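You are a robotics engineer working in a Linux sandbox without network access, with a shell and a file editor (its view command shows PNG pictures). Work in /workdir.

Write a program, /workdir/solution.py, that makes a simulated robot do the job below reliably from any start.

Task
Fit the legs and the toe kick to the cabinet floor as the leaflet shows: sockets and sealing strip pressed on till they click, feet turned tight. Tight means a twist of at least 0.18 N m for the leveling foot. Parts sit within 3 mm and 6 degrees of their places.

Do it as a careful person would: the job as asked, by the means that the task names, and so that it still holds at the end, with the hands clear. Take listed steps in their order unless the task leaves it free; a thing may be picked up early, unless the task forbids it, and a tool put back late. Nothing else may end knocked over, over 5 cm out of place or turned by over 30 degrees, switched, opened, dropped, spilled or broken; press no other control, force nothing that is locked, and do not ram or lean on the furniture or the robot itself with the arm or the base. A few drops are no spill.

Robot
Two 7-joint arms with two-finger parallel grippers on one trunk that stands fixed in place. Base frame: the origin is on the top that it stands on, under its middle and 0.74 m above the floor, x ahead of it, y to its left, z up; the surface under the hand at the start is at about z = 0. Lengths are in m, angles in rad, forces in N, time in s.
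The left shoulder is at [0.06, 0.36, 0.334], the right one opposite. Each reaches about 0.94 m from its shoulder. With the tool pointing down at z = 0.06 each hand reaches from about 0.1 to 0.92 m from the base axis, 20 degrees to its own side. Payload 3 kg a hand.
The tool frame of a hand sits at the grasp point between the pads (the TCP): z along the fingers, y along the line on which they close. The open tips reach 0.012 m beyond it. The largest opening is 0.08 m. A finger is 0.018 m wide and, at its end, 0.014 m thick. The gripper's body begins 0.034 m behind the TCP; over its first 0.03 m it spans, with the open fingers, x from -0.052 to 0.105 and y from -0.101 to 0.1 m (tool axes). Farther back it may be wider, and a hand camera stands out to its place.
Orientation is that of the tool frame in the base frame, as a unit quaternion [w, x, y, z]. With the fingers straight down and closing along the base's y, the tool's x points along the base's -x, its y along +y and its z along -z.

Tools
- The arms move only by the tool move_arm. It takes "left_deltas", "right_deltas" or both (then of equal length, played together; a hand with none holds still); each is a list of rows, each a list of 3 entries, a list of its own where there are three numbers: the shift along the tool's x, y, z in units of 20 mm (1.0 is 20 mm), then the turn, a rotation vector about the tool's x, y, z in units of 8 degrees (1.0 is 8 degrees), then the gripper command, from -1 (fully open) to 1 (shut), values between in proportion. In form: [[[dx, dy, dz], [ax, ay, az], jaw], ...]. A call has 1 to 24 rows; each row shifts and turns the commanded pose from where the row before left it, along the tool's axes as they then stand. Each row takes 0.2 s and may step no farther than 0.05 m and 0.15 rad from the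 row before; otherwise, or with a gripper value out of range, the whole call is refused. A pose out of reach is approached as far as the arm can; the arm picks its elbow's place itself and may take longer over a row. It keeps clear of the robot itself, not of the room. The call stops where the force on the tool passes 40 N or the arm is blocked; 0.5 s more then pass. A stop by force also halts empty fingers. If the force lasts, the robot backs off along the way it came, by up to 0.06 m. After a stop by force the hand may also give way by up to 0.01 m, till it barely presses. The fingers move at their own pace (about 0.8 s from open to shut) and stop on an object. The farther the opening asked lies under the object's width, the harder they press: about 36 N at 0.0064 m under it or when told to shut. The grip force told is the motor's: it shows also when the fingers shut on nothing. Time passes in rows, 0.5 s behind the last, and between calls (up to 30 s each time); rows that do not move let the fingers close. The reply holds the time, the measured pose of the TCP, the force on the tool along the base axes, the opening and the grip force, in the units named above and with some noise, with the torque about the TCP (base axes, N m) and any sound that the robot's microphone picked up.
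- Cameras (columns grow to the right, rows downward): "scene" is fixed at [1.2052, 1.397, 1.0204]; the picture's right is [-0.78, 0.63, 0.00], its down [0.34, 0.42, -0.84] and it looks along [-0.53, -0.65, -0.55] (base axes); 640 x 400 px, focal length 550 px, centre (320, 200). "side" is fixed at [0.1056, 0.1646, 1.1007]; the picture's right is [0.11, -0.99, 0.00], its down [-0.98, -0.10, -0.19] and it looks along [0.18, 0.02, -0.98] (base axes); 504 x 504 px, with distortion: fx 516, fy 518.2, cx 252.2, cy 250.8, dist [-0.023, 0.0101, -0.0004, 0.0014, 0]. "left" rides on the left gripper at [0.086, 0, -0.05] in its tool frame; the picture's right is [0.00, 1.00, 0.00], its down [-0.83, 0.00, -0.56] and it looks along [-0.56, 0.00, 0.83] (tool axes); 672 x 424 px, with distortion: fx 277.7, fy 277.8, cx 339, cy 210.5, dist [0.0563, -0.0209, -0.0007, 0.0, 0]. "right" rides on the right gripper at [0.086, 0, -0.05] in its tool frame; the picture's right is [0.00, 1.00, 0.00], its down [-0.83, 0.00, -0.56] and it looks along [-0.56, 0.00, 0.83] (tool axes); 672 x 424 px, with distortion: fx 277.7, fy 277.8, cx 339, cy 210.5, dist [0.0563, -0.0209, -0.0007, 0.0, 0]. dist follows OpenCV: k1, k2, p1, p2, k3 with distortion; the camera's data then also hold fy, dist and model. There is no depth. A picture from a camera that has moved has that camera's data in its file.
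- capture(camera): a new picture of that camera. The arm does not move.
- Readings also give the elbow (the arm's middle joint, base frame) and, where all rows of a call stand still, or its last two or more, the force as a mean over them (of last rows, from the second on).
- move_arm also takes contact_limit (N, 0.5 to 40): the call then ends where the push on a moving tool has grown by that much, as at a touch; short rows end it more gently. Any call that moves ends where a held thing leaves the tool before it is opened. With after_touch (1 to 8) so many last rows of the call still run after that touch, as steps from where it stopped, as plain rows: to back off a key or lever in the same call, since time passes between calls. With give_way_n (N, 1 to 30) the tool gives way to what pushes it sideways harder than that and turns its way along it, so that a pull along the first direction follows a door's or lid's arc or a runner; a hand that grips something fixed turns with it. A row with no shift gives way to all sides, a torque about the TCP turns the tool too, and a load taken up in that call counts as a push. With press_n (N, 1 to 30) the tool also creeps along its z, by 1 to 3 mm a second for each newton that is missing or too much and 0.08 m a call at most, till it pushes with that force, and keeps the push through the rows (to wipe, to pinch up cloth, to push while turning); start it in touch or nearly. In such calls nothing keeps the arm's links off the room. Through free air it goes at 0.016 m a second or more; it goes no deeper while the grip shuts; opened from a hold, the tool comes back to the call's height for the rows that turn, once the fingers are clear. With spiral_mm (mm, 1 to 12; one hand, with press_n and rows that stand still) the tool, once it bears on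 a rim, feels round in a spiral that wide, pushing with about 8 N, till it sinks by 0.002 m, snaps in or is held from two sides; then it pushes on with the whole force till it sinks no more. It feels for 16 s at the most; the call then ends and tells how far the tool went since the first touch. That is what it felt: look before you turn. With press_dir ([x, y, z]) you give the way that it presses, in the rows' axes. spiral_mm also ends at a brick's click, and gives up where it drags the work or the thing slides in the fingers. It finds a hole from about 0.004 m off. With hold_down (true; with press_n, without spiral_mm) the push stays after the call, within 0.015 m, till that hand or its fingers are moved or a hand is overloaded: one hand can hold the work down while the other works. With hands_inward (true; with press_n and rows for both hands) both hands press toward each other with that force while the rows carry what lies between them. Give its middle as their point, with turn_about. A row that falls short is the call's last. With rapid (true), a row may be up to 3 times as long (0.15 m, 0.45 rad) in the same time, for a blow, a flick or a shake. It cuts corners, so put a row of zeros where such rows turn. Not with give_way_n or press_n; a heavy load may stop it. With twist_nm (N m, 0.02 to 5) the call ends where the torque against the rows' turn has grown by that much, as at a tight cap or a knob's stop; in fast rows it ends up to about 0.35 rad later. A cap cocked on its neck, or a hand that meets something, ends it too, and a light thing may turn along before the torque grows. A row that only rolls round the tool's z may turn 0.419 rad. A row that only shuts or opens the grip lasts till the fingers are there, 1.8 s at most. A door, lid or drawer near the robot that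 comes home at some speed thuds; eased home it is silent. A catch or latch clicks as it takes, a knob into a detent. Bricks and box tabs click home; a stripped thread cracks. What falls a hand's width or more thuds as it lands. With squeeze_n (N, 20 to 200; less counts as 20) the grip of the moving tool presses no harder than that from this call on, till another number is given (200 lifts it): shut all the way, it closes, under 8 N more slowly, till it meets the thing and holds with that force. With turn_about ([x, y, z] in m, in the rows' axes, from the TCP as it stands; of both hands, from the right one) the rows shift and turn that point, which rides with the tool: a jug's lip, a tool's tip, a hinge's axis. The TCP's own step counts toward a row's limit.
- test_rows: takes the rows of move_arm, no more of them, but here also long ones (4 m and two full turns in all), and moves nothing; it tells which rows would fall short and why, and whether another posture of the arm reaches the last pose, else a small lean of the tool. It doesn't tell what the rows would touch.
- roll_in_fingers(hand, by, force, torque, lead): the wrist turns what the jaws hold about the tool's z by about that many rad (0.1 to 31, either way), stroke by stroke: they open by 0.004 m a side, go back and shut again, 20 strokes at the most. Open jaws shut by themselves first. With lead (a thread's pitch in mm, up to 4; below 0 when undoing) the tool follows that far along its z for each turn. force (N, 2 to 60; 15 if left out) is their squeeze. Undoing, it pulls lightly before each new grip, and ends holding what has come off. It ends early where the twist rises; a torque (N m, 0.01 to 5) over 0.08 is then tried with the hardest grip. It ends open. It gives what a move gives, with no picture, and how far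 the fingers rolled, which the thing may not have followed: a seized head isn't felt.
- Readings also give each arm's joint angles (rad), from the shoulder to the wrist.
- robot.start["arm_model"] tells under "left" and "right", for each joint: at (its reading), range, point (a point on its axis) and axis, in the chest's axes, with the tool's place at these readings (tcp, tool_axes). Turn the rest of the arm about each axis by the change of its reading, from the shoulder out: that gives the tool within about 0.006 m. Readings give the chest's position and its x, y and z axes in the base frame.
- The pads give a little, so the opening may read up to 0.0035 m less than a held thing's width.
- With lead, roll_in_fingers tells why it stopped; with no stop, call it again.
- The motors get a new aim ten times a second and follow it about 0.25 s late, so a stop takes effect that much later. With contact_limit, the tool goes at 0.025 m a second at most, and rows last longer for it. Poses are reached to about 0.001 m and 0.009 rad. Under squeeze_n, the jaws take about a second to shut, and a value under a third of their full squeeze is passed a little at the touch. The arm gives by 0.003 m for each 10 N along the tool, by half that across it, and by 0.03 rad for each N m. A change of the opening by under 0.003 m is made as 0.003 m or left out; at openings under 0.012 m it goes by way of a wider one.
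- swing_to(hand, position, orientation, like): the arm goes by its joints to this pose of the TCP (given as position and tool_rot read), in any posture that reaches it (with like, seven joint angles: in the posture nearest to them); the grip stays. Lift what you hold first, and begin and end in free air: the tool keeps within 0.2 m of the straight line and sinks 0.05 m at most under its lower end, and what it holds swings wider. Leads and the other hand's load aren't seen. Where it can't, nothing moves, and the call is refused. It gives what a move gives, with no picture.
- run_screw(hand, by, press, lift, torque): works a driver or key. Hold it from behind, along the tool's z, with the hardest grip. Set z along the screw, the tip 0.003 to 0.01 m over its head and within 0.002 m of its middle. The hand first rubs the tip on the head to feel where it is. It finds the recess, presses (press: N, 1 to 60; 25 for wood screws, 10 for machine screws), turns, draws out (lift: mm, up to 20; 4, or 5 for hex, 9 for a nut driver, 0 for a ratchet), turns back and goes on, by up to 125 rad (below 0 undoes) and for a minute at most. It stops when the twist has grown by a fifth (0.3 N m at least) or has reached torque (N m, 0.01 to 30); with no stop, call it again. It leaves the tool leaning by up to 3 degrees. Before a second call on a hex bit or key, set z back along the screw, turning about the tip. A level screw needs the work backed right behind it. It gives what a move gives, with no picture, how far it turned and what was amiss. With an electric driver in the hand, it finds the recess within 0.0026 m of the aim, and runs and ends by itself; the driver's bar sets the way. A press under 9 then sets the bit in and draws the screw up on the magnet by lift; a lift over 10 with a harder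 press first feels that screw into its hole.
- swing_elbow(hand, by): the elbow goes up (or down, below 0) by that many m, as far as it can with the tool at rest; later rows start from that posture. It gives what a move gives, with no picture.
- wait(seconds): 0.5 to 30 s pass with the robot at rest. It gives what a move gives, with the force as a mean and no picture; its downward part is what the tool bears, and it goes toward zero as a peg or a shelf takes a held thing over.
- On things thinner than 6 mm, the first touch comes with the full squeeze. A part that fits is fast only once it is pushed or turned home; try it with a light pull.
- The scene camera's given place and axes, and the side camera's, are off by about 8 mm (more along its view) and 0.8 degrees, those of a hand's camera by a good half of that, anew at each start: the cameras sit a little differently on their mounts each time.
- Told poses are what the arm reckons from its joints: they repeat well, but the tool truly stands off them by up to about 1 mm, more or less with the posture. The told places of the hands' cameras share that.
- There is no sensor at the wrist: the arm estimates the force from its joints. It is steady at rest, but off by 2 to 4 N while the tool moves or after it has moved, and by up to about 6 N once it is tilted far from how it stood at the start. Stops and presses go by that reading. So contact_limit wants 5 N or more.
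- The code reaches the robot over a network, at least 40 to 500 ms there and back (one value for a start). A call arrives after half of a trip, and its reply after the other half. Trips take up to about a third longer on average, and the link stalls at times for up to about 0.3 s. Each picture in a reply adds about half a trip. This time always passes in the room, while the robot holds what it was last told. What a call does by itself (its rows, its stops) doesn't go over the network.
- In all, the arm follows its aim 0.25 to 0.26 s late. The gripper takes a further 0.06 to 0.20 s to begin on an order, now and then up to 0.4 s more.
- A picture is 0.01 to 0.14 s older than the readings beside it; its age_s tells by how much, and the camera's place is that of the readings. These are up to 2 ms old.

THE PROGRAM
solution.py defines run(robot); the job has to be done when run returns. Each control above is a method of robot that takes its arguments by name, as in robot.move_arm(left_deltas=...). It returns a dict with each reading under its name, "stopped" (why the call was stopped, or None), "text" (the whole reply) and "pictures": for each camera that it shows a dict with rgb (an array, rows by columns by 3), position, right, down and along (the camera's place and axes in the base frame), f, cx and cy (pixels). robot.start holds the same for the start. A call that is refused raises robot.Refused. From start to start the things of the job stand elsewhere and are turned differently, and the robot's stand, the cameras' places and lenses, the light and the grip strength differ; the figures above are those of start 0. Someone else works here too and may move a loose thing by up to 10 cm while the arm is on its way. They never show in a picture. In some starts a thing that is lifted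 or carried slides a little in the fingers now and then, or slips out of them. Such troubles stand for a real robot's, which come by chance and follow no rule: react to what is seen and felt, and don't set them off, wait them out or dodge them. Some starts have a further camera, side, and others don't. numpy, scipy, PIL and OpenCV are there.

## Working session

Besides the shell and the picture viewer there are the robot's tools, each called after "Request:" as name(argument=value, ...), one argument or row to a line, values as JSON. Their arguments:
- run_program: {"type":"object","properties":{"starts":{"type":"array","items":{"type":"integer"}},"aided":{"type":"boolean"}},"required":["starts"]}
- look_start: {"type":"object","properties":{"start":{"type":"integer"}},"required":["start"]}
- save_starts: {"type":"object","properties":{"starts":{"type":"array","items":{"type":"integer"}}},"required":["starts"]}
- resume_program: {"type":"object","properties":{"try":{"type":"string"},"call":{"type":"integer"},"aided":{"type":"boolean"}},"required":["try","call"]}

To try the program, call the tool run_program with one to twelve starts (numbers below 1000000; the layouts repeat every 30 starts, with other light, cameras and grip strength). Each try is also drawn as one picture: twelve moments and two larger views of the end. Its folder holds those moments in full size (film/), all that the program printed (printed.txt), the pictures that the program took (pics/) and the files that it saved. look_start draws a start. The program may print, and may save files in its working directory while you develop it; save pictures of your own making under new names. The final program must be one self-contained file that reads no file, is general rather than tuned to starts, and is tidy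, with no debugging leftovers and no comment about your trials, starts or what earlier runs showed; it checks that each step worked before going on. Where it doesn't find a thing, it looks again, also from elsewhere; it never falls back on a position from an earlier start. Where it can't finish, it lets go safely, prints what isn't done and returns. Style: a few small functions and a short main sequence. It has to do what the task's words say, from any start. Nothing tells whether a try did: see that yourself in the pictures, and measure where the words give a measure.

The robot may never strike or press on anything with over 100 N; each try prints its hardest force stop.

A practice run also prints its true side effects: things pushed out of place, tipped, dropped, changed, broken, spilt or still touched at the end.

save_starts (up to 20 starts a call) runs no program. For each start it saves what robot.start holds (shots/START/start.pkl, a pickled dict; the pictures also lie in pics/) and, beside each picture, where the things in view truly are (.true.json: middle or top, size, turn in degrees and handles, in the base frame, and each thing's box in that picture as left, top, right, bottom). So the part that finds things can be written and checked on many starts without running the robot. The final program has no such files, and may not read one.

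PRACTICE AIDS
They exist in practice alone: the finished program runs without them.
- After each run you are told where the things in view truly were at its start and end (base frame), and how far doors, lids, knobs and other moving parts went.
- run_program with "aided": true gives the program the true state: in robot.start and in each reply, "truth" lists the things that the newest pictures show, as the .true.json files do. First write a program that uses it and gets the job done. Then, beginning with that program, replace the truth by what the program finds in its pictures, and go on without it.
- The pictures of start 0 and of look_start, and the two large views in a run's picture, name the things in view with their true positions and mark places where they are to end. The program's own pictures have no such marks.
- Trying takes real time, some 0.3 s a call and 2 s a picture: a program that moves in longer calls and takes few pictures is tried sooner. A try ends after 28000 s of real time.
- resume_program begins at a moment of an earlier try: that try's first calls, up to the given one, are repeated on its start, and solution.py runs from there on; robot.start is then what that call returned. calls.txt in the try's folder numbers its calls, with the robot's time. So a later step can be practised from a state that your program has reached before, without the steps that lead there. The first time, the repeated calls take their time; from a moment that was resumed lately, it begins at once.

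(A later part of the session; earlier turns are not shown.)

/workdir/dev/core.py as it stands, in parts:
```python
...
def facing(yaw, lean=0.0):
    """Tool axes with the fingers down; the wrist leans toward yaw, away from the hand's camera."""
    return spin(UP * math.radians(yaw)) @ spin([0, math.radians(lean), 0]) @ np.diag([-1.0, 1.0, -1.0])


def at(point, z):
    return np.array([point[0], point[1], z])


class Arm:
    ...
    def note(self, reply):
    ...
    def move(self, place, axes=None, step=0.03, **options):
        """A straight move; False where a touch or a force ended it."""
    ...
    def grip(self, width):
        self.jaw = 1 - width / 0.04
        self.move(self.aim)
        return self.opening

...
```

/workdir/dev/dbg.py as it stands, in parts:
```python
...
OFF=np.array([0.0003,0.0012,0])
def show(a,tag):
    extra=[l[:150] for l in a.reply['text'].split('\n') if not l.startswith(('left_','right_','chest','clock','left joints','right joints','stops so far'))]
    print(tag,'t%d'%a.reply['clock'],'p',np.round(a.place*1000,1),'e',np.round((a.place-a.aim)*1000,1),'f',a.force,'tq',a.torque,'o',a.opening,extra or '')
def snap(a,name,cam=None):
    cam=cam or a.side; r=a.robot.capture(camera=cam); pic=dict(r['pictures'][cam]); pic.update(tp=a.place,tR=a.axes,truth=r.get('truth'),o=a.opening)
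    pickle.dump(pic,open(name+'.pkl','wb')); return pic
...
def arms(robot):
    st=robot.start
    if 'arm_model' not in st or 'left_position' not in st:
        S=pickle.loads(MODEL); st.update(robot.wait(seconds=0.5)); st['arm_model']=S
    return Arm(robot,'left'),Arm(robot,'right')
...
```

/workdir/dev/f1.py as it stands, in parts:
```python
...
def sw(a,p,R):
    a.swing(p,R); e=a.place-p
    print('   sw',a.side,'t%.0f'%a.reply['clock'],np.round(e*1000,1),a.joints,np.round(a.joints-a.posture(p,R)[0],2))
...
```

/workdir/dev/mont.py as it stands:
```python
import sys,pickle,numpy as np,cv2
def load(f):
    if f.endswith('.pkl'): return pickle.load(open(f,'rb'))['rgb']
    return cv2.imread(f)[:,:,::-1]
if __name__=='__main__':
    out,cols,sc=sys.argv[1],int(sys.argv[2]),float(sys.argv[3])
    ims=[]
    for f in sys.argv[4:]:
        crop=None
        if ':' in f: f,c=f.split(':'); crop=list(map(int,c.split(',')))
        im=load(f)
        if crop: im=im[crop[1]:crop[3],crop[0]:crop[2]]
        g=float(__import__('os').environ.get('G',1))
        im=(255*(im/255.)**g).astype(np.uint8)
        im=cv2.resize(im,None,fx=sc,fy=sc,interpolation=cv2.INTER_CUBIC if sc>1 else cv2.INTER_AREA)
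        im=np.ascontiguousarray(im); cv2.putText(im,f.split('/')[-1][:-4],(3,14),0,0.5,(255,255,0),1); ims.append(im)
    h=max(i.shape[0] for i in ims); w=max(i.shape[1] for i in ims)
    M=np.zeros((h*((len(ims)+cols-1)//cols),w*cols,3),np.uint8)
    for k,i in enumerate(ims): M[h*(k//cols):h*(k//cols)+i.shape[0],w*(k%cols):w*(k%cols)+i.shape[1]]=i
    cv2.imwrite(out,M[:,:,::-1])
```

Request:
resume_program(
  try="032_start0",
  call=520,
  aided=true,
)

```text
start 0: the program ran to its end; ended at 896 s after 33 calls; force stops 0; side effects: none; picture: runs/033_start0/film.png
truly, at the start (base frame, m): leg tube middle [0.26, 0.54, 0.038], turned 0.0 degrees; leg tube middle [0.325, 0.54, 0.038], turned 0.0 degrees; leg tube middle [0.39, 0.54, 0.038], turned 0.0 degrees; leg tube middle [0.455, 0.54, 0.038], turned 0.0 degrees; toe kick clip middle [0.313, 0.615, 0.012], turned -90.0 degrees; toe kick clip middle [0.437, 0.611, 0.012], turned -78.0 degrees; toe kick middle [0.38, -0.146, 0.046], turned -180.0 degrees; vent grille middle [0.597, 0.553, 0.025], turned 0.0 degrees; leg socket middle [0.26, 0.46, 0.023], turned 0.0 degrees; leveling foot middle [0.255, -0.06, 0.022], turned 0.0 degrees; leg socket middle [0.325, 0.46, 0.023], turned 0.0 degrees; leveling foot middle [0.332, -0.06, 0.022], turned 0.0 degrees; leg socket middle [0.39, 0.46, 0.023], turned 0.0 degrees; leveling foot middle [0.409, -0.06, 0.022], turned 0.0 degrees; leg socket middle [0.455, 0.46, 0.023], turned 0.0 degrees; leveling foot middle [0.486, -0.06, 0.022], turned 0.0 degrees
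truly, at the end (base frame, m): leg tube middle [0.263, 0.095, 0.061], turned 111.0 degrees; leg tube middle [0.263, 0.295, 0.061], turned 136.0 degrees; leg tube middle [0.423, 0.095, 0.061], turned 122.0 degrees; leg tube middle [0.423, 0.295, 0.061], turned 154.0 degrees; toe kick clip middle [0.432, 0.095, 0.057], turned -95.0 degrees; toe kick clip middle [0.432, 0.295, 0.057], turned -93.0 degrees; toe kick middle [0.38, -0.146, 0.046], turned -180.0 degrees; vent grille middle [0.597, 0.553, 0.025], turned 0.0 degrees; leg socket middle [0.263, 0.095, 0.026], turned -62.0 degrees; leveling foot middle [0.263, 0.095, 0.1], turned 170.0 degrees; leg socket middle [0.263, 0.295, 0.026], turned -61.0 degrees; leveling foot middle [0.263, 0.295, 0.1], turned 45.0 degrees; leg socket middle [0.423, 0.095, 0.026], turned -62.0 degrees; leveling foot middle [0.423, 0.095, 0.1], turned -178.0 degrees; leg socket middle [0.423, 0.295, 0.026], turned -63.0 degrees; leveling foot middle [0.423, 0.295, 0.1], turned -104.0 degrees
top t855 p [263.2 296.5 114.4] e [-0.3  0.1 -0.6] f [-1.2 -0.8  2.4] tq [-0.14 -0.26  0.17] o 0.0522 
  rel 293.0 ft 76.0 [0.081, 0.119] tu 143.0 0 cl -93.0 so -61.0 0 | [263.2 296.5 114.4] [-1.2 -0.8  2.4] [-0.14 -0.26  0.17]
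   tq 0.16  rel 285.0 ft 68.0 [0.081, 0.118] tu 143.0 0 cl -93.0 so -61.0 0 | [263.1 296.3 114.3] [ 0.3 -0.1  1.6] [-0.05 -0.14  0.45]
   tq 0.22  rel 278.0 ft 61.0 [0.081, 0.118] tu 143.0 0 cl -93.0 so -61.0 0 | [263.2 296.5 114.2] [ 0.1 -0.3  2.3] [-0.06 -0.23  0.49]
   tq 0.32  rel 269.0 ft 52.0 [0.081, 0.118] tu 143.0 0 cl -93.0 so -61.0 0 | [263.4 296.3 114.1] [2.  1.4 0.7] [-0.24  0.    0.64]
   tq 0.46  rel 270.0 ft 45.0 [0.081, 0.118] tu 135.0 0 cl -93.0 so -61.0 0 | [263.6 296.7 114.1] [ 0.  -2.2  0.7] [-0.04 -0.08  0.43]
[ 1.22   0.323  0.044  2.119  0.023  0.442 -0.117]
   sw left t879 [ 0.6  0.1 -0.3] [-1.21   0.347 -0.264  2.299  0.892  1.941  0.328] [ 0.03  0.   -0.03 -0.    0.01  0.01 -0.  ]
  rel 269.0 ft 45.0 [0.081, 0.118] tu 136.0 0 cl -93.0 so -61.0 0 | [300.5   0.1 249.4] [-0.8  1.4  0.3] [-0.28  0.08  0.05]
   sw left t882 [ 0.   0.1 -0.5] [-0.913 -0.414 -0.042  2.452 -0.014  1.103  0.105] [ 0.04  0.   -0.04 -0.   -0.01 -0.    0.01]
   sw right t885 [0.3 0.1 0.2] [ 0.908  0.67  -0.026  1.407  0.293  1.304  0.77 ] [ 0.  0. -0. -0. -0.  0. -0.]
   sw right t890 [ 0.2  0.  -0.2] [ 0.902  0.318  0.002  2.159 -0.248  0.571 -2.035] [-0.    0.    0.   -0.    0.01  0.   -0.01]
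   sw right t893 [-0.3  0.1 -0.3] [ 1.056  0.785  0.04   1.363 -0.23   0.927 -1.929] [-0.03  0.    0.04 -0.   -0.03  0.01  0.01]
   sw right t896 [ 0.4 -0.2 -0.2] [ 0.991  0.436  0.038  1.873 -0.489  0.705 -1.761] [-0.03  0.    0.03 -0.   -0.01  0.    0.01]
```

```bash
cd /workdir/runs; G=0.7 python3 ../dev/mont.py /tmp/a.png 2 1.3 033_start0/legs?.pkl; tail -3 033_start0/calls.txt
```

```text
551 893.5 s capture
552 895.6 s swing_to
553 895.9 s capture
```

View /tmp/a.png

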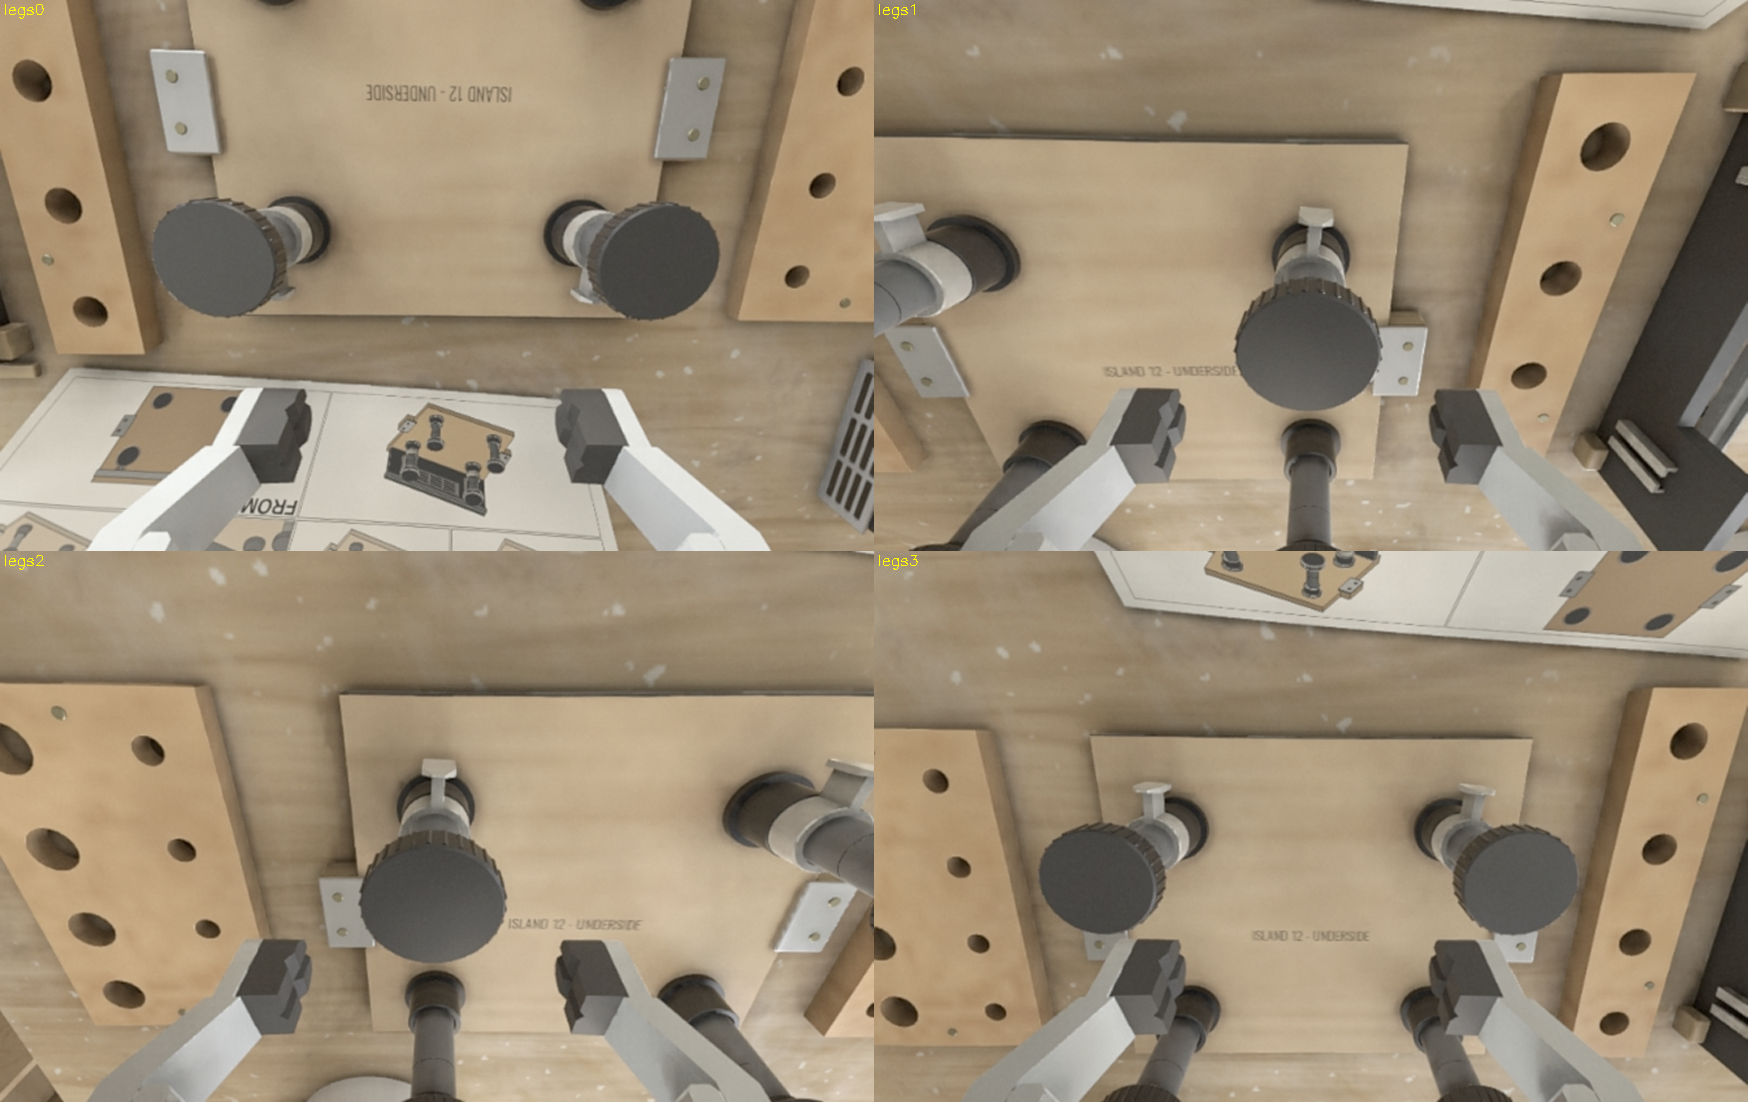

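```bash
cd /workdir; cat > dev/k1.py <<'EOF'
def tk(a,name='toe kick',cam='scene'):
    T=[t for t in a.robot.capture(camera=cam)['truth'] if t['name']==name]
    for t in T: print('    ',{k:v for k,v in t.items() if k not in('box','name')})
def run(robot):
    L,R=arms(robot); R.jaw=1-0.07/0.04
    p=np.array([0.38-0.073,-0.15,0.088])+OFF
    R.grip(0.04); sw(R,at(p,0.2),facing(0)); snap(R,'k_over'); tk(R); show(R,'over')
    R.move(at(p,0.11)); R.move(p,step=0.01); snap(R,'k_pre'); R.grip(0); show(R,'grip'); print(R.reply['right_finger_force']); snap(R,'k_grip'); tk(R)
    R.move(at(p,0.12),step=0.005); show(R,'lift'); snap(R,'k_lift'); tk(R)
    R.move(at(p,0.26),step=0.02); show(R,'lift'); snap(R,'k_high'); tk(R)
    R.note(robot.wait(seconds=10)); snap(R,'k_high2'); tk(R); snap(R,'k_scene','scene')
EOF
cat dev/core.py dev/dbg.py dev/f1.py dev/k1.py > solution.py
```

```text
(no output)
```

Request:
resume_program(
  try="033_start0",
  call=553,
  aided=true,
)

```text
start 0: the program ran to its end; ended at 928 s after 20 calls; force stops 0; side effects: plinth kick is still touched; picture: runs/034_start0/film.png
truly, at the start (base frame, m): leg tube middle [0.26, 0.54, 0.038], turned 0.0 degrees; leg tube middle [0.325, 0.54, 0.038], turned 0.0 degrees; leg tube middle [0.39, 0.54, 0.038], turned 0.0 degrees; leg tube middle [0.455, 0.54, 0.038], turned 0.0 degrees; toe kick clip middle [0.313, 0.615, 0.012], turned -90.0 degrees; toe kick clip middle [0.437, 0.611, 0.012], turned -78.0 degrees; toe kick middle [0.38, -0.146, 0.046], turned -180.0 degrees; vent grille middle [0.597, 0.553, 0.025], turned 0.0 degrees; leg socket middle [0.26, 0.46, 0.023], turned 0.0 degrees; leveling foot middle [0.255, -0.06, 0.022], turned 0.0 degrees; leg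 socket middle [0.325, 0.46, 0.023], turned 0.0 degrees; leveling foot middle [0.332, -0.06, 0.022], turned 0.0 degrees; leg socket middle [0.39, 0.46, 0.023], turned 0.0 degrees; leveling foot middle [0.409, -0.06, 0.022], turned 0.0 degrees; leg socket middle [0.455, 0.46, 0.023], turned 0.0 degrees; leveling foot middle [0.486, -0.06, 0.022], turned 0.0 degrees
truly, at the end (base frame, m): leg tube middle [0.263, 0.095, 0.061], turned 111.0 degrees; leg tube middle [0.263, 0.295, 0.061], turned 136.0 degrees; leg tube middle [0.423, 0.095, 0.061], turned 122.0 degrees; leg tube middle [0.423, 0.295, 0.061], turned 154.0 degrees; toe kick clip middle [0.432, 0.095, 0.057], turned -95.0 degrees; toe kick clip middle [0.432, 0.295, 0.057], turned -93.0 degrees; toe kick middle [0.379, -0.145, 0.218], turned -180.0 degrees; vent grille middle [0.597, 0.553, 0.025], turned 0.0 degrees; leg socket middle [0.263, 0.095, 0.026], turned -62.0 degrees; leveling foot middle [0.263, 0.095, 0.1], turned 170.0 degrees; leg socket middle [0.263, 0.295, 0.026], turned -61.0 degrees; leveling foot middle [0.263, 0.295, 0.1], turned 45.0 degrees; leg socket middle [0.423, 0.095, 0.026], turned -62.0 degrees; leveling foot middle [0.423, 0.095, 0.1], turned -178.0 degrees; leg socket middle [0.423, 0.295, 0.026], turned -63.0 degrees; leveling foot middle [0.423, 0.295, 0.1], turned -104.0 degrees
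   sw right t902 [ 0.3 -0.5 -0.3] [ 0.675 -0.469  0.035  2.93   0.031  0.675  0.684] [-0.03 -0.    0.03  0.    0.03 -0.01 -0.02]
     {'centre': [0.38, -0.146, 0.046], 'size': [0.305, 0.02, 0.092], 'yaw': -180.0, 'tilt': 0, 'foot_top_z': [0.0, 0.092]}
over t902 p [ 307.6 -149.3  199.7] e [ 0.3 -0.5 -0.3] f [-1.3  0.7  1.5] tq [-0.19  0.01  0.04] o 0.0403 
grip t908 p [ 306.9 -148.8   87.8] e [-0.4  0.  -0.2] f [-2.3 -1.2  0.9] tq [-0.07 -0.22 -0.05] o 0.0118 
35.9
     {'centre': [0.38, -0.145, 0.046], 'size': [0.305, 0.02, 0.092], 'yaw': 180.0, 'tilt': 0, 'foot_top_z': [0.0, 0.092]}
lift t911 p [ 306.5 -148.9  120.4] e [-0.8 -0.1  0.4] f [-1.1 -0.1 -1.9] tq [-0.02  0.15 -0.16] o 0.0118 
     {'centre': [0.379, -0.145, 0.078], 'size': [0.305, 0.02, 0.092], 'yaw': -180.0, 'tilt': 0, 'foot_top_z': [0.031, 0.125]}
lift t914 p [ 306.4 -149.3  260.4] e [-0.9 -0.5  0.4] f [-1.2 -0.5 -2.8] tq [-0.12  0.02 -0.04] o 0.0118 
     {'centre': [0.379, -0.145, 0.218], 'size': [0.305, 0.02, 0.092], 'yaw': -180.0, 'tilt': 0, 'foot_top_z': [0.171, 0.265]}
     {'centre': [0.379, -0.145, 0.218], 'size': [0.305, 0.02, 0.092], 'yaw': -180.0, 'tilt': 0, 'foot_top_z': [0.171, 0.265]}
```

```bash
cd /workdir/runs; G=0.7 python3 ../dev/mont.py /tmp/a.png 3 0.95 034_start0/k_{over,pre,grip,high,high2,scene}.pkl; tail -3 034_start0/calls.txt
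```

```text
571 926.9 s capture
572 927.4 s capture
573 927.9 s capture
```

View /tmp/a.png

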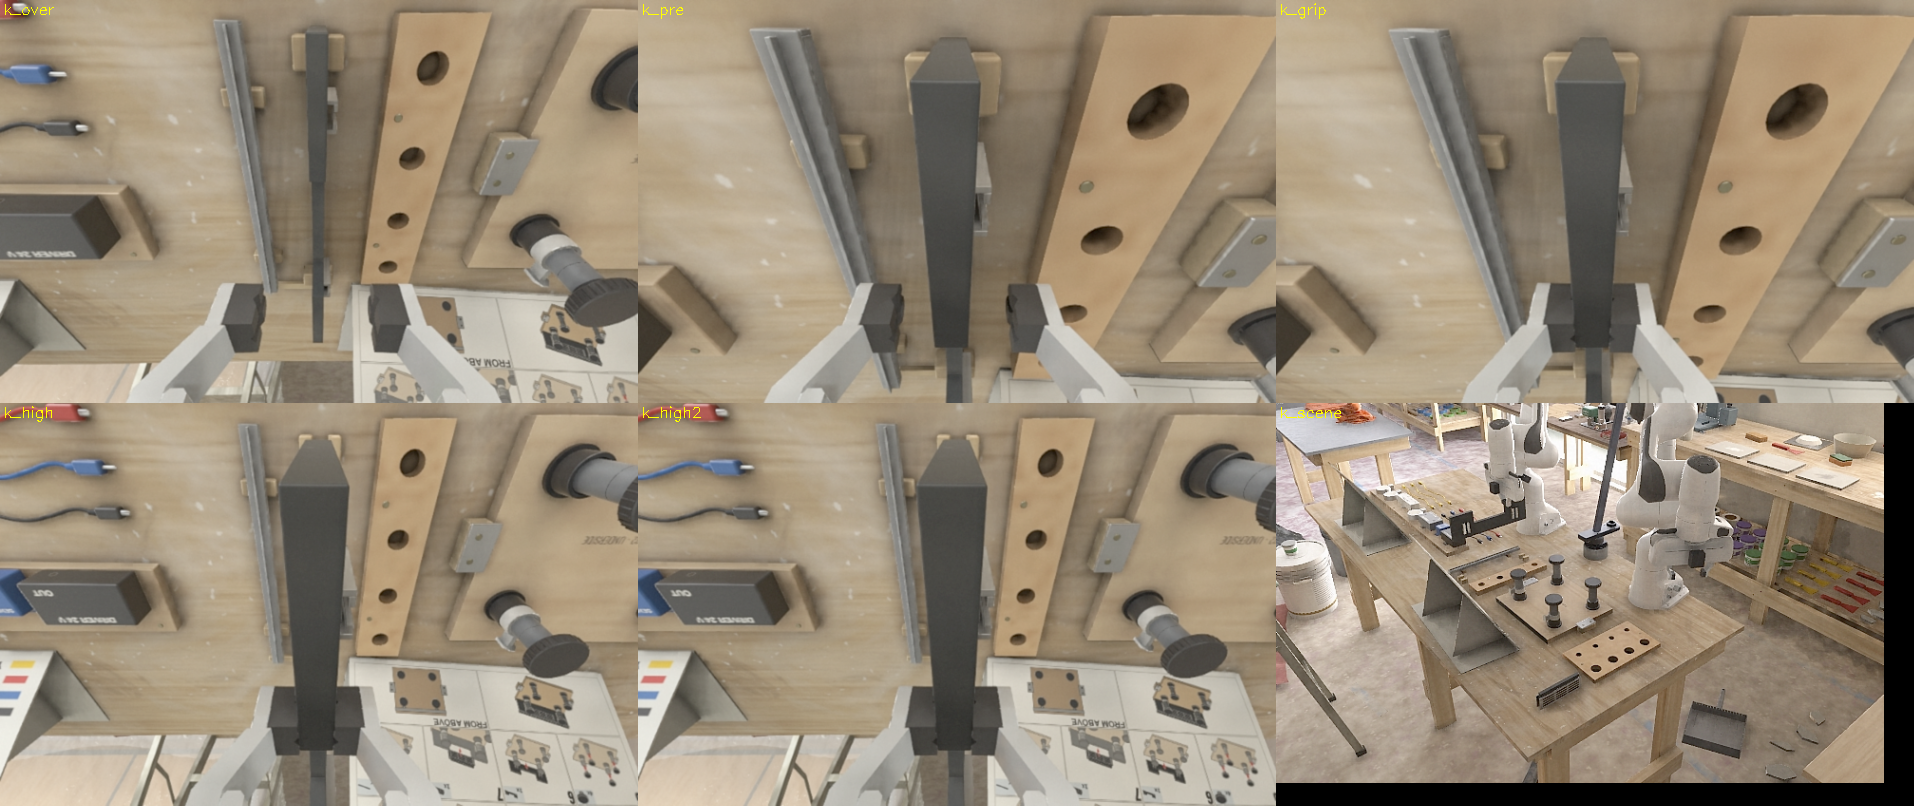

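```bash
cd /workdir; cat > dev/k2.py <<'EOF'
def tk(a,name='toe kick',cam='scene'):
    T=[t for t in a.robot.capture(camera=cam)['truth'] if t['name'] in (name,'toe kick clip')]
    print('    ',[(t['centre'],t['yaw'],t['tilt'],t['foot_top_z']) for t in T])
def run(robot):
    L,R=arms(robot); R.jaw=1.0
    p=np.array([0.4232+0.0445,0.1952-0.073,0.106])+OFF
    R.move(np.array([0.36,0.0,0.26]),facing(90),step=0.02); R.move(at(p,0.26)); sw(R,at(p,0.24),facing(90)); tk(R)
    R.move(at(p,0.19)+[0.003,0,0]); snap(R,'k1'); R.move(at(p,0.148)+[0.003,0,0],step=0.01); show(R,'low'); tk(R); snap(R,'k2')
    for dx in (0.002,0.001,0,-0.001):
        R.move(at(p,0.148)+[dx,0,0]); show(R,'dx')
    tk(R)
    for z in (0.142,0.138,0.134,0.13,0.125,0.115,0.108,0.105,0.103):
        ok=R.move(at(p,z)+[-0.0005,0,0],step=0.003); show(R,'z%d'%(z*1000)); tk(R)
        if not ok or R.force[2]>15: break
    snap(R,'k3')
EOF
cat dev/core.py dev/dbg.py dev/f1.py dev/k2.py > solution.py
```

```text
(no output)
```

Request:
resume_program(
  try="034_start0",
  call=573,
  aided=true,
)

```text
start 0: the program ran to its end; ended at 957 s after 27 calls; force stops 0; side effects: plinth kick is still touched; picture: runs/035_start0/film.png
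truly, at the start (base frame, m): leg tube middle [0.26, 0.54, 0.038], turned 0.0 degrees; leg tube middle [0.325, 0.54, 0.038], turned 0.0 degrees; leg tube middle [0.39, 0.54, 0.038], turned 0.0 degrees; leg tube middle [0.455, 0.54, 0.038], turned 0.0 degrees; toe kick clip middle [0.313, 0.615, 0.012], turned -90.0 degrees; toe kick clip middle [0.437, 0.611, 0.012], turned -78.0 degrees; toe kick middle [0.38, -0.146, 0.046], turned -180.0 degrees; vent grille middle [0.597, 0.553, 0.025], turned 0.0 degrees; leg socket middle [0.26, 0.46, 0.023], turned 0.0 degrees; leveling foot middle [0.255, -0.06, 0.022], turned 0.0 degrees; leg socket middle [0.325, 0.46, 0.023], turned 0.0 degrees; leveling foot middle [0.332, -0.06, 0.022], turned 0.0 degrees; leg socket middle [0.39, 0.46, 0.023], turned 0.0 degrees; leveling foot middle [0.409, -0.06, 0.022], turned 0.0 degrees; leg socket middle [0.455, 0.46, 0.023], turned 0.0 degrees; leveling foot middle [0.486, -0.06, 0.022], turned 0.0 degrees
truly, at the end (base frame, m): leg tube middle [0.263, 0.095, 0.061], turned 111.0 degrees; leg tube middle [0.263, 0.295, 0.061], turned 136.0 degrees; leg tube middle [0.426, 0.095, 0.062], turned 124.0 degrees; leg tube middle [0.425, 0.295, 0.061], turned 156.0 degrees; toe kick clip middle [0.435, 0.095, 0.058], turned -87.0 degrees; toe kick clip middle [0.434, 0.296, 0.058], turned -87.0 degrees; toe kick middle [0.466, 0.198, 0.084], turned -90.0 degrees; vent grille middle [0.597, 0.553, 0.025], turned 0.0 degrees; leg socket middle [0.263, 0.095, 0.026], turned -62.0 degrees; leveling foot middle [0.263, 0.095, 0.1], turned 170.0 degrees; leg socket middle [0.263, 0.295, 0.026], turned -61.0 degrees; leveling foot middle [0.263, 0.295, 0.1], turned 45.0 degrees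; leg socket middle [0.423, 0.095, 0.026], turned -62.0 degrees; leveling foot middle [0.429, 0.094, 0.101], turned -176.0 degrees; leg socket middle [0.423, 0.295, 0.026], turned -63.0 degrees; leveling foot middle [0.427, 0.296, 0.1], turned -103.0 degrees
0.068]), ([0.432, 0.295, 0.057], -93.0, 0, [0.045, 0.068]), ([0.464, 0.196, 0.198], -90.0, 0, [0.152, 0.245])]
low t939 p [470.9 123.1 147.8] e [-0.1 -0.3 -0.2] f [-0.8  0.6 -0.9] tq [-0.31 -0.01  0.11] o 0.0118 
     [([0.432, 0.095, 0.057], -95.0, 0, [0.045, 0.068]), ([0.432, 0.295, 0.057], -93.0, 0, [0.045, 0.068]), ([0.467, 0.196, 0.106], -90.0, 0, [0.06, 0.152])]
dx t941 p [470.3 123.8 148. ] e [0.3 0.4 0. ] f [-1.  -0.1 -1.4] tq [-0.25 -0.04  0.06] o 0.0118 
dx t942 p [468.5 123.3 148.3] e [-0.5 -0.1  0.3] f [-1.4 -1.5 -0.6] tq [-0.1  -0.18  0.1 ] o 0.0118 
dx t943 p [468.6 123.2 148.2] e [ 0.6 -0.2  0.2] f [-1.4 -1.6 -0.7] tq [-0.1  -0.18  0.1 ] o 0.0118 
dx t944 p [467.1 123.3 147.8] e [ 0.1 -0.1 -0.2] f [-0.6 -0.6 -2.1] tq [-0.15 -0.08  0.03] o 0.0118 
     [([0.432, 0.095, 0.057], -95.0, 0, [0.045, 0.068]), ([0.432, 0.295, 0.057], -93.0, 0, [0.045, 0.068]), ([0.463, 0.196, 0.106], -90.0, 0, [0.06, 0.153])]
z142 t946 p [467.3 123.3 142.4] e [-0.2 -0.1  0.4] f [-2.7  0.5  1. ] tq [-0.32 -0.36  0.1 ] o 0.0118 
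     [([0.432, 0.095, 0.056], -95.0, 0, [0.045, 0.068]), ([0.432, 0.295, 0.057], -93.0, 0, [0.045, 0.068]), ([0.463, 0.196, 0.1], -90.0, 0, [0.053, 0.146])]
z138 t948 p [467.1 123.1 137.9] e [-0.4 -0.3 -0.1] f [-1.2  0.8  0.8] tq [-0.37 -0.12  0.05] o 0.0118 
     [([0.432, 0.095, 0.056], -95.0, 0, [0.045, 0.068]), ([0.432, 0.295, 0.057], -93.0, 0, [0.045, 0.068]), ([0.463, 0.196, 0.096], -90.0, 0, [0.05, 0.143])]
z134 t950 p [467.7 123.5 133.8] e [ 0.2  0.1 -0.2] f [-0.6 -0.4 -1.1] tq [-0.16 -0.09  0.01] o 0.0118 
     [([0.432, 0.095, 0.056], -95.0, 0, [0.045, 0.068]), ([0.432, 0.295, 0.057], -93.0, 0, [0.045, 0.068]), ([0.464, 0.196, 0.092], -90.0, 0, [0.046, 0.139])]
z130 t951 p [467.6 123.1 129.8] e [ 0.1 -0.3 -0.2] f [-1.9  0.9 -0.8] tq [-0.26 -0.15  0.02] o 0.0118 
     [([0.433, 0.095, 0.057], -91.0, 0, [0.045, 0.068]), ([0.432, 0.295, 0.057], -90.0, 0, [0.045, 0.068]), ([0.464, 0.196, 0.088], -90.0, 0, [0.042, 0.135])]
z125 t953 p [468.5 123.3 127.3] e [ 1.  -0.1  2.3] f [-1.1 -0.7  3.1] tq [-0.2  -0.21  0.03] o 0.0118 
     [([0.434, 0.095, 0.057], -89.0, 6, [0.043, 0.072]), ([0.433, 0.295, 0.057], -89.0, 6, [0.043, 0.072]), ([0.465, 0.196, 0.086], -90.0, 0, [0.039, 0.132])]
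z115 t955 p [470.9 124.1 125.2] e [ 3.4  0.7 10.2] f [ 1.  -2.5 16.7] tq [-0.21  0.17 -0.06] o 0.0118 
     [([0.435, 0.095, 0.058], -87.0, 12, [0.041, 0.075]), ([0.434, 0.296, 0.058], -88.0, 8, [0.042, 0.073]), ([0.466, 0.198, 0.084], -90.0, 0, [0.037, 0.131])]
```

```bash
cd /workdir; sed -n '573,592p' runs/035_start0/calls.txt; cat > dev/k3.py <<'EOF'
def tk(a,name='toe kick',cam='scene'):
    T=[t for t in a.robot.capture(camera=cam)['truth'] if t['name'] in (name,'toe kick clip','leveling foot') and t['centre'][0]>0.4]
    print('    ',[(t['centre'],t['yaw'],t['tilt']) for t in T])
def run(robot):
    L,R=arms(robot); R.jaw=1.0
    p=np.array([0.4232+0.0445,0.1952-0.073,0.106])+OFF
    sw(L,np.array([0.455,0.40,0.2]),facing(90,45)); L.move(np.array([0.455,0.385,0.12])); snap(L,'s0')
    for dx in (0,-0.001,-0.002,-0.003,-0.004,-0.002):
        R.move(at(p,0.148)+[dx,0,0]); show(R,'dx'); tk(R); snap(L,'sx%d'%(-dx*1000))
    for z in (0.138,0.134,0.13,0.127,0.124,0.115,0.108,0.105,0.103):
        ok=R.move(at(p,z)+[-0.002,0,0],step=0.003); show(R,'z%d'%(z*1000)); tk(R); snap(L,'sz%d'%(z*1000))
        if not ok or R.force[2]>8: break
EOF
cat dev/core.py dev/dbg.py dev/f1.py dev/k3.py > solution.py
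```

```text
573 927.9 s capture
574 931.6 s move_arm
575 933.7 s move_arm
576 935.0 s swing_to
577 935.4 s capture
578 936.8 s move_arm
579 937.1 s capture
580 939.4 s move_arm
581 939.7 s capture
582 940.2 s capture
583 941.5 s move_arm
584 942.5 s move_arm
585 943.6 s move_arm
586 944.7 s move_arm
587 945.0 s capture
588 946.6 s move_arm
589 947.0 s capture
590 948.4 s move_arm
591 948.7 s capture
592 950.1 s move_arm
```

Request:
resume_program(
  try="035_start0",
  call=582,
  aided=true,
)

```text
start 0: the program ran to its end; ended at 979 s after 48 calls; force stops 0; side effects: plinth kick is still touched; picture: runs/036_start0/film.png
truly, at the start (base frame, m): leg tube middle [0.26, 0.54, 0.038], turned 0.0 degrees; leg tube middle [0.325, 0.54, 0.038], turned 0.0 degrees; leg tube middle [0.39, 0.54, 0.038], turned 0.0 degrees; leg tube middle [0.455, 0.54, 0.038], turned 0.0 degrees; toe kick clip middle [0.313, 0.615, 0.012], turned -90.0 degrees; toe kick clip middle [0.437, 0.611, 0.012], turned -78.0 degrees; toe kick middle [0.38, -0.146, 0.046], turned -180.0 degrees; vent grille middle [0.597, 0.553, 0.025], turned 0.0 degrees; leg socket middle [0.26, 0.46, 0.023], turned 0.0 degrees; leveling foot middle [0.255, -0.06, 0.022], turned 0.0 degrees; leg socket middle [0.325, 0.46, 0.023], turned 0.0 degrees; leveling foot middle [0.332, -0.06, 0.022], turned 0.0 degrees; leg socket middle [0.39, 0.46, 0.023], turned 0.0 degrees; leveling foot middle [0.409, -0.06, 0.022], turned 0.0 degrees; leg socket middle [0.455, 0.46, 0.023], turned 0.0 degrees; leveling foot middle [0.486, -0.06, 0.022], turned 0.0 degrees
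truly, at the end (base frame, m): leg tube middle [0.263, 0.295, 0.061], turned 136.0 degrees; leg tube middle [0.423, 0.095, 0.061], turned 123.0 degrees; leg tube middle [0.423, 0.295, 0.061], turned 155.0 degrees; toe kick clip middle [0.432, 0.095, 0.057], turned -89.0 degrees; toe kick clip middle [0.432, 0.295, 0.057], turned -89.0 degrees; toe kick middle [0.462, 0.197, 0.064], turned -90.0 degrees; vent grille middle [0.597, 0.553, 0.025], turned 0.0 degrees; leg socket middle [0.263, 0.095, 0.026], turned -62.0 degrees; leveling foot middle [0.263, 0.095, 0.1], turned 170.0 degrees; leg socket middle [0.263, 0.295, 0.026], turned -61.0 degrees; leveling foot middle [0.263, 0.295, 0.1], turned 45.0 degrees; leg socket middle [0.423, 0.095, 0.026], turned -62.0 degrees; leveling foot middle [0.423, 0.095, 0.1], turned -177.0 degrees; leg socket middle [0.423, 0.295, 0.026], turned -63.0 degrees; leveling foot middle [0.423, 0.295, 0.1], turned -104.0 degrees; sealing strip middle [0.38, -0.215, 0.02], turned 0.0 degrees
9 138.1] e [ 0.3 -0.5  0.1] f [-0.9 -1.2 -1.1] tq [-0.09 -0.16  0.25] o 0.0118 
     [([0.432, 0.095, 0.057], -93.0, 0), ([0.431, 0.295, 0.057], -91.0, 0), ([0.462, 0.196, 0.096], -90.0, 0), ([0.423, 0.095, 0.1], -177.0, 0), ([0.422, 0.295, 0.1], -104.0, 0)]
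z134 t961 p [466.6 123.4 133.7] e [ 0.6 -0.  -0.3] f [-0.5  0.1 -1.3] tq [-0.32 -0.1   0.21] o 0.0118 
     [([0.432, 0.095, 0.057], -93.0, 0), ([0.431, 0.295, 0.057], -91.0, 0), ([0.462, 0.196, 0.092], -90.0, 0), ([0.423, 0.095, 0.1], -177.0, 0), ([0.422, 0.295, 0.1], -104.0, 0)]
z130 t963 p [466.6 123.7 130.3] e [0.6 0.3 0.3] f [ 0.1 -0.1 -0.8] tq [-0.34 -0.03  0.05] o 0.0118 
     [([0.432, 0.095, 0.057], -92.0, 0), ([0.432, 0.295, 0.057], -91.0, 0), ([0.462, 0.196, 0.088], -90.0, 0), ([0.423, 0.095, 0.1], -177.0, 0), ([0.422, 0.295, 0.1], -104.0, 0)]
z127 t965 p [466.6 123.3 127.3] e [ 0.6 -0.1  0.3] f [-0.6  0.2 -0.9] tq [-0.34 -0.03  0.09] o 0.0118 
     [([0.432, 0.095, 0.057], -90.0, 0), ([0.432, 0.295, 0.057], -90.0, 0), ([0.462, 0.196, 0.085], -90.0, 0), ([0.423, 0.095, 0.1], -177.0, 0), ([0.422, 0.295, 0.1], -104.0, 0)]
z124 t968 p [466.4 123.2 123.9] e [ 0.4 -0.2 -0.1] f [-0.5  0.4 -1.5] tq [-0.25  0.01  0.07] o 0.0118 
     [([0.432, 0.095, 0.057], -90.0, 0), ([0.432, 0.295, 0.057], -90.0, 0), ([0.462, 0.196, 0.082], -90.0, 0), ([0.423, 0.095, 0.1], -177.0, 0), ([0.422, 0.295, 0.1], -104.0, 0)]
z115 t970 p [465.8 123.3 115.1] e [-0.2 -0.1  0.1] f [-0.3 -0.8 -1.3] tq [-0.23 -0.04 -0.04] o 0.0118 
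     [([0.432, 0.095, 0.056], -89.0, 0), ([0.431, 0.295, 0.057], -90.0, 0), ([0.461, 0.196, 0.073], -90.0, 1), ([0.423, 0.095, 0.1], -177.0, 0), ([0.422, 0.295, 0.1], -104.0, 0)]
z108 t973 p [466.4 123.6 108.6] e [0.4 0.2 0.6] f [ 1.1  2.3 -1.3] tq [-0.5   0.11  0.04] o 0.0118 
     [([0.432, 0.095, 0.057], -89.0, 0), ([0.432, 0.295, 0.057], -89.0, 0), ([0.462, 0.196, 0.066], -90.0, 1), ([0.423, 0.095, 0.1], -177.0, 0), ([0.423, 0.295, 0.1], -104.0, 0)]
z105 t975 p [466.5 123.5 106.2] e [0.5 0.1 1.2] f [-0.8 -0.6  0. ] tq [ 0.01 -0.09  0.04] o 0.0118 
     [([0.432, 0.095, 0.057], -89.0, 0), ([0.432, 0.295, 0.057], -89.0, 0), ([0.462, 0.197, 0.064], -90.0, 0), ([0.423, 0.095, 0.1], -177.0, 0), ([0.423, 0.295, 0.1], -104.0, 0)]
z103 t977 p [466.6 123.5 105.8] e [0.6 0.1 2.8] f [-0.2 -1.6  3. ] tq [0.17 0.03 0.14] o 0.0118 
     [([0.432, 0.095, 0.057], -89.0, 0), ([0.432, 0.295, 0.057], -89.0, 0), ([0.462, 0.197, 0.064], -90.0, 0), ([0.423, 0.095, 0.1], -177.0, 0), ([0.423, 0.295, 0.1], -104.0, 0)]
```

```bash
cd /workdir/runs; head -20 036_start0/printed.txt | cut -c1-260; G=0.6 python3 ../dev/mont.py /tmp/a.png 3 2 036_start0/{s0,sx2,sx4,sz130,sz115,sz103}.pkl:200,60,500,340; tail -3 036_start0/calls.txt
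```

```text
   sw left t943 [ 0.2 -0.3 -0.2] [-0.253 -0.037 -0.127  2.534  0.799  1.148  0.658] [-0.01  0.    0.01  0.    0.   -0.   -0.  ]
dx t945 p [468.2 123.6 148.1] e [0.2 0.2 0.1] f [-0.3  0.5 -2.8] tq [-0.26  0.03  0.08] o 0.0118 
     [([0.432, 0.095, 0.057], -95.0, 0), ([0.432, 0.295, 0.057], -93.0, 0), ([0.465, 0.197, 0.106], -90.0, 0), ([0.423, 0.095, 0.1], -178.0, 0), ([0.423, 0.295, 0.1], -104.0, 0)]
dx t947 p [466.8 123.2 148.2] e [-0.2 -0.2  0.2] f [ 0.6 -0.6 -1.4] tq [-0.09  0.12  0.02] o 0.0118 
     [([0.432, 0.095, 0.056], -95.0, 0), ([0.432, 0.295, 0.057], -93.0, 0), ([0.463, 0.196, 0.106], -90.0, 0), ([0.423, 0.095, 0.1], -178.0, 0), ([0.423, 0.295, 0.1], -104.0, 0)]
dx t950 p [466.1 123.9 148.5] e [0.1 0.5 0.5] f [-0.4 -0.2 -2.8] tq [-0.15 -0.05 -0.03] o 0.0118 
     [([0.432, 0.095, 0.057], -94.0, 0), ([0.432, 0.295, 0.057], -93.0, 0), ([0.462, 0.197, 0.107], -90.0, 0), ([0.423, 0.095, 0.1], -177.0, 0), ([0.423, 0.295, 0.1], -104.0, 0)]
dx t952 p [465.1 123.5 147.6] e [ 0.1  0.1 -0.4] f [ 0.7  0.4 -2.9] tq [-0.13 -0.27 -0.01] o 0.0118 
     [([0.431, 0.094, 0.057], -94.0, 0), ([0.432, 0.295, 0.057], -93.0, 0), ([0.462, 0.196, 0.106], -90.0, 0), ([0.422, 0.095, 0.1], -178.0, 0), ([0.423, 0.295, 0.1], -104.0, 0)]
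dx t954 p [464.8 123.2 148.1] e [ 0.8 -0.2  0.1] f [ 3.5  0.1 -1.8] tq [-0.17 -0.15 -0.11] o 0.0118 
     [([0.431, 0.095, 0.057], -93.0, 1), ([0.432, 0.295, 0.057], -92.0, 1), ([0.461, 0.196, 0.107], -90.0, 1), ([0.422, 0.095, 0.1], -177.0, 1), ([0.422, 0.295, 0.1], -104.0, 0)]
dx t956 p [465.9 123.5 147.3] e [-0.1  0.1 -0.7] f [-1.3  1.1 -1.3] tq [-0.43 -0.11 -0.02] o 0.0118 
     [([0.432, 0.095, 0.057], -93.0, 0), ([0.431, 0.295, 0.057], -91.0, 0), ([0.462, 0.196, 0.106], -90.0, 0), ([0.423, 0.095, 0.1], -177.0, 0), ([0.422, 0.295, 0.1], -104.0, 0)]
z138 t958 p [466.3 122.9 138.1] e [ 0.3 -0.5  0.1] f [-0.9 -1.2 -1.1] tq [-0.09 -0.16  0.25] o 0.0118 
     [([0.432, 0.095, 0.057], -93.0, 0), ([0.431, 0.295, 0.057], -91.0, 0), ([0.462, 0.196, 0.096], -90.0, 0), ([0.423, 0.095, 0.1], -177.0, 0), ([0.422, 0.295, 0.1], -104.0, 0)]
z134 t961 p [466.6 123.4 133.7] e [ 0.6 -0.  -0.3] f [-0.5  0.1 -1.3] tq [-0.32 -0.1   0.21] o 0.0118 
     [([0.432, 0.095, 0.057], -93.0, 0), ([0.431, 0.295, 0.057], -91.0, 0), ([0.462, 0.196, 0.092], -90.0, 0), ([0.423, 0.095, 0.1], -177.0, 0), ([0.422, 0.295, 0.1], -104.0, 0)]
z130 t963 p [466.6 123.7 130.3] e [0.6 0.3 0.3] f [ 0.1 -0.1 -0.8] tq [-0.34 -0.03  0.05] o 0.0118 
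     [([0.432, 0.095, 0.057], -92.0, 0), ([0.432, 0.295, 0.057], -91.0, 0), ([0.462, 0.196, 0.088], -90.0, 0), ([0.423, 0.095, 0.1], -177.0, 0), ([0.422, 0.295, 0.1], -104.0, 0)]
z127 t965 p [466.6 123.3 127.3] e [ 0.6 -0.1  0.3] f [-0.6  0.2 -0.9] tq [-0.34 -0.03  0.09] o 0.0118 
628 977.5 s move_arm
629 977.9 s capture
630 978.4 s capture
```

View /tmp/a.png

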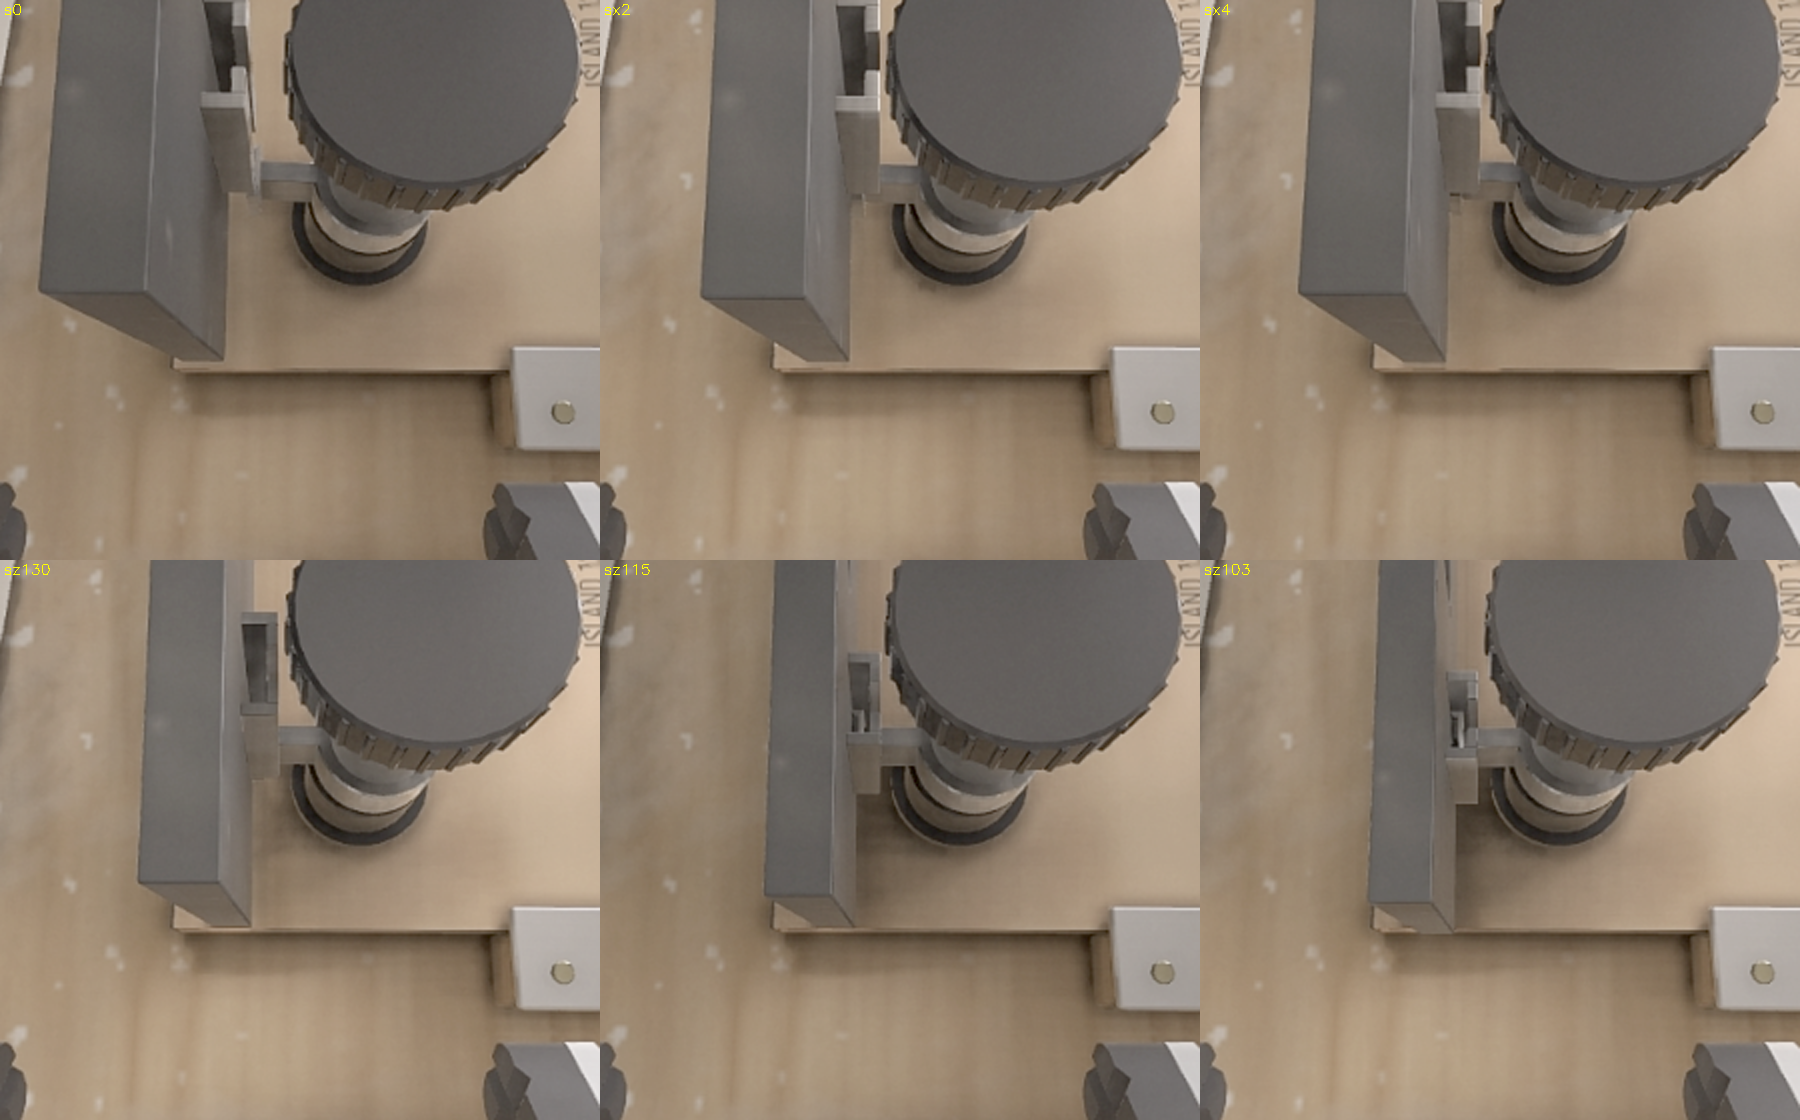

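```bash
cd /workdir/runs; G=0.6 python3 ../dev/mont.py /tmp/a.png 2 1.4 004_start0/{gr_end,gr_side,gr_side2}.pkl 003_start0/l_clip.pkl
```

```text
(no output)
```

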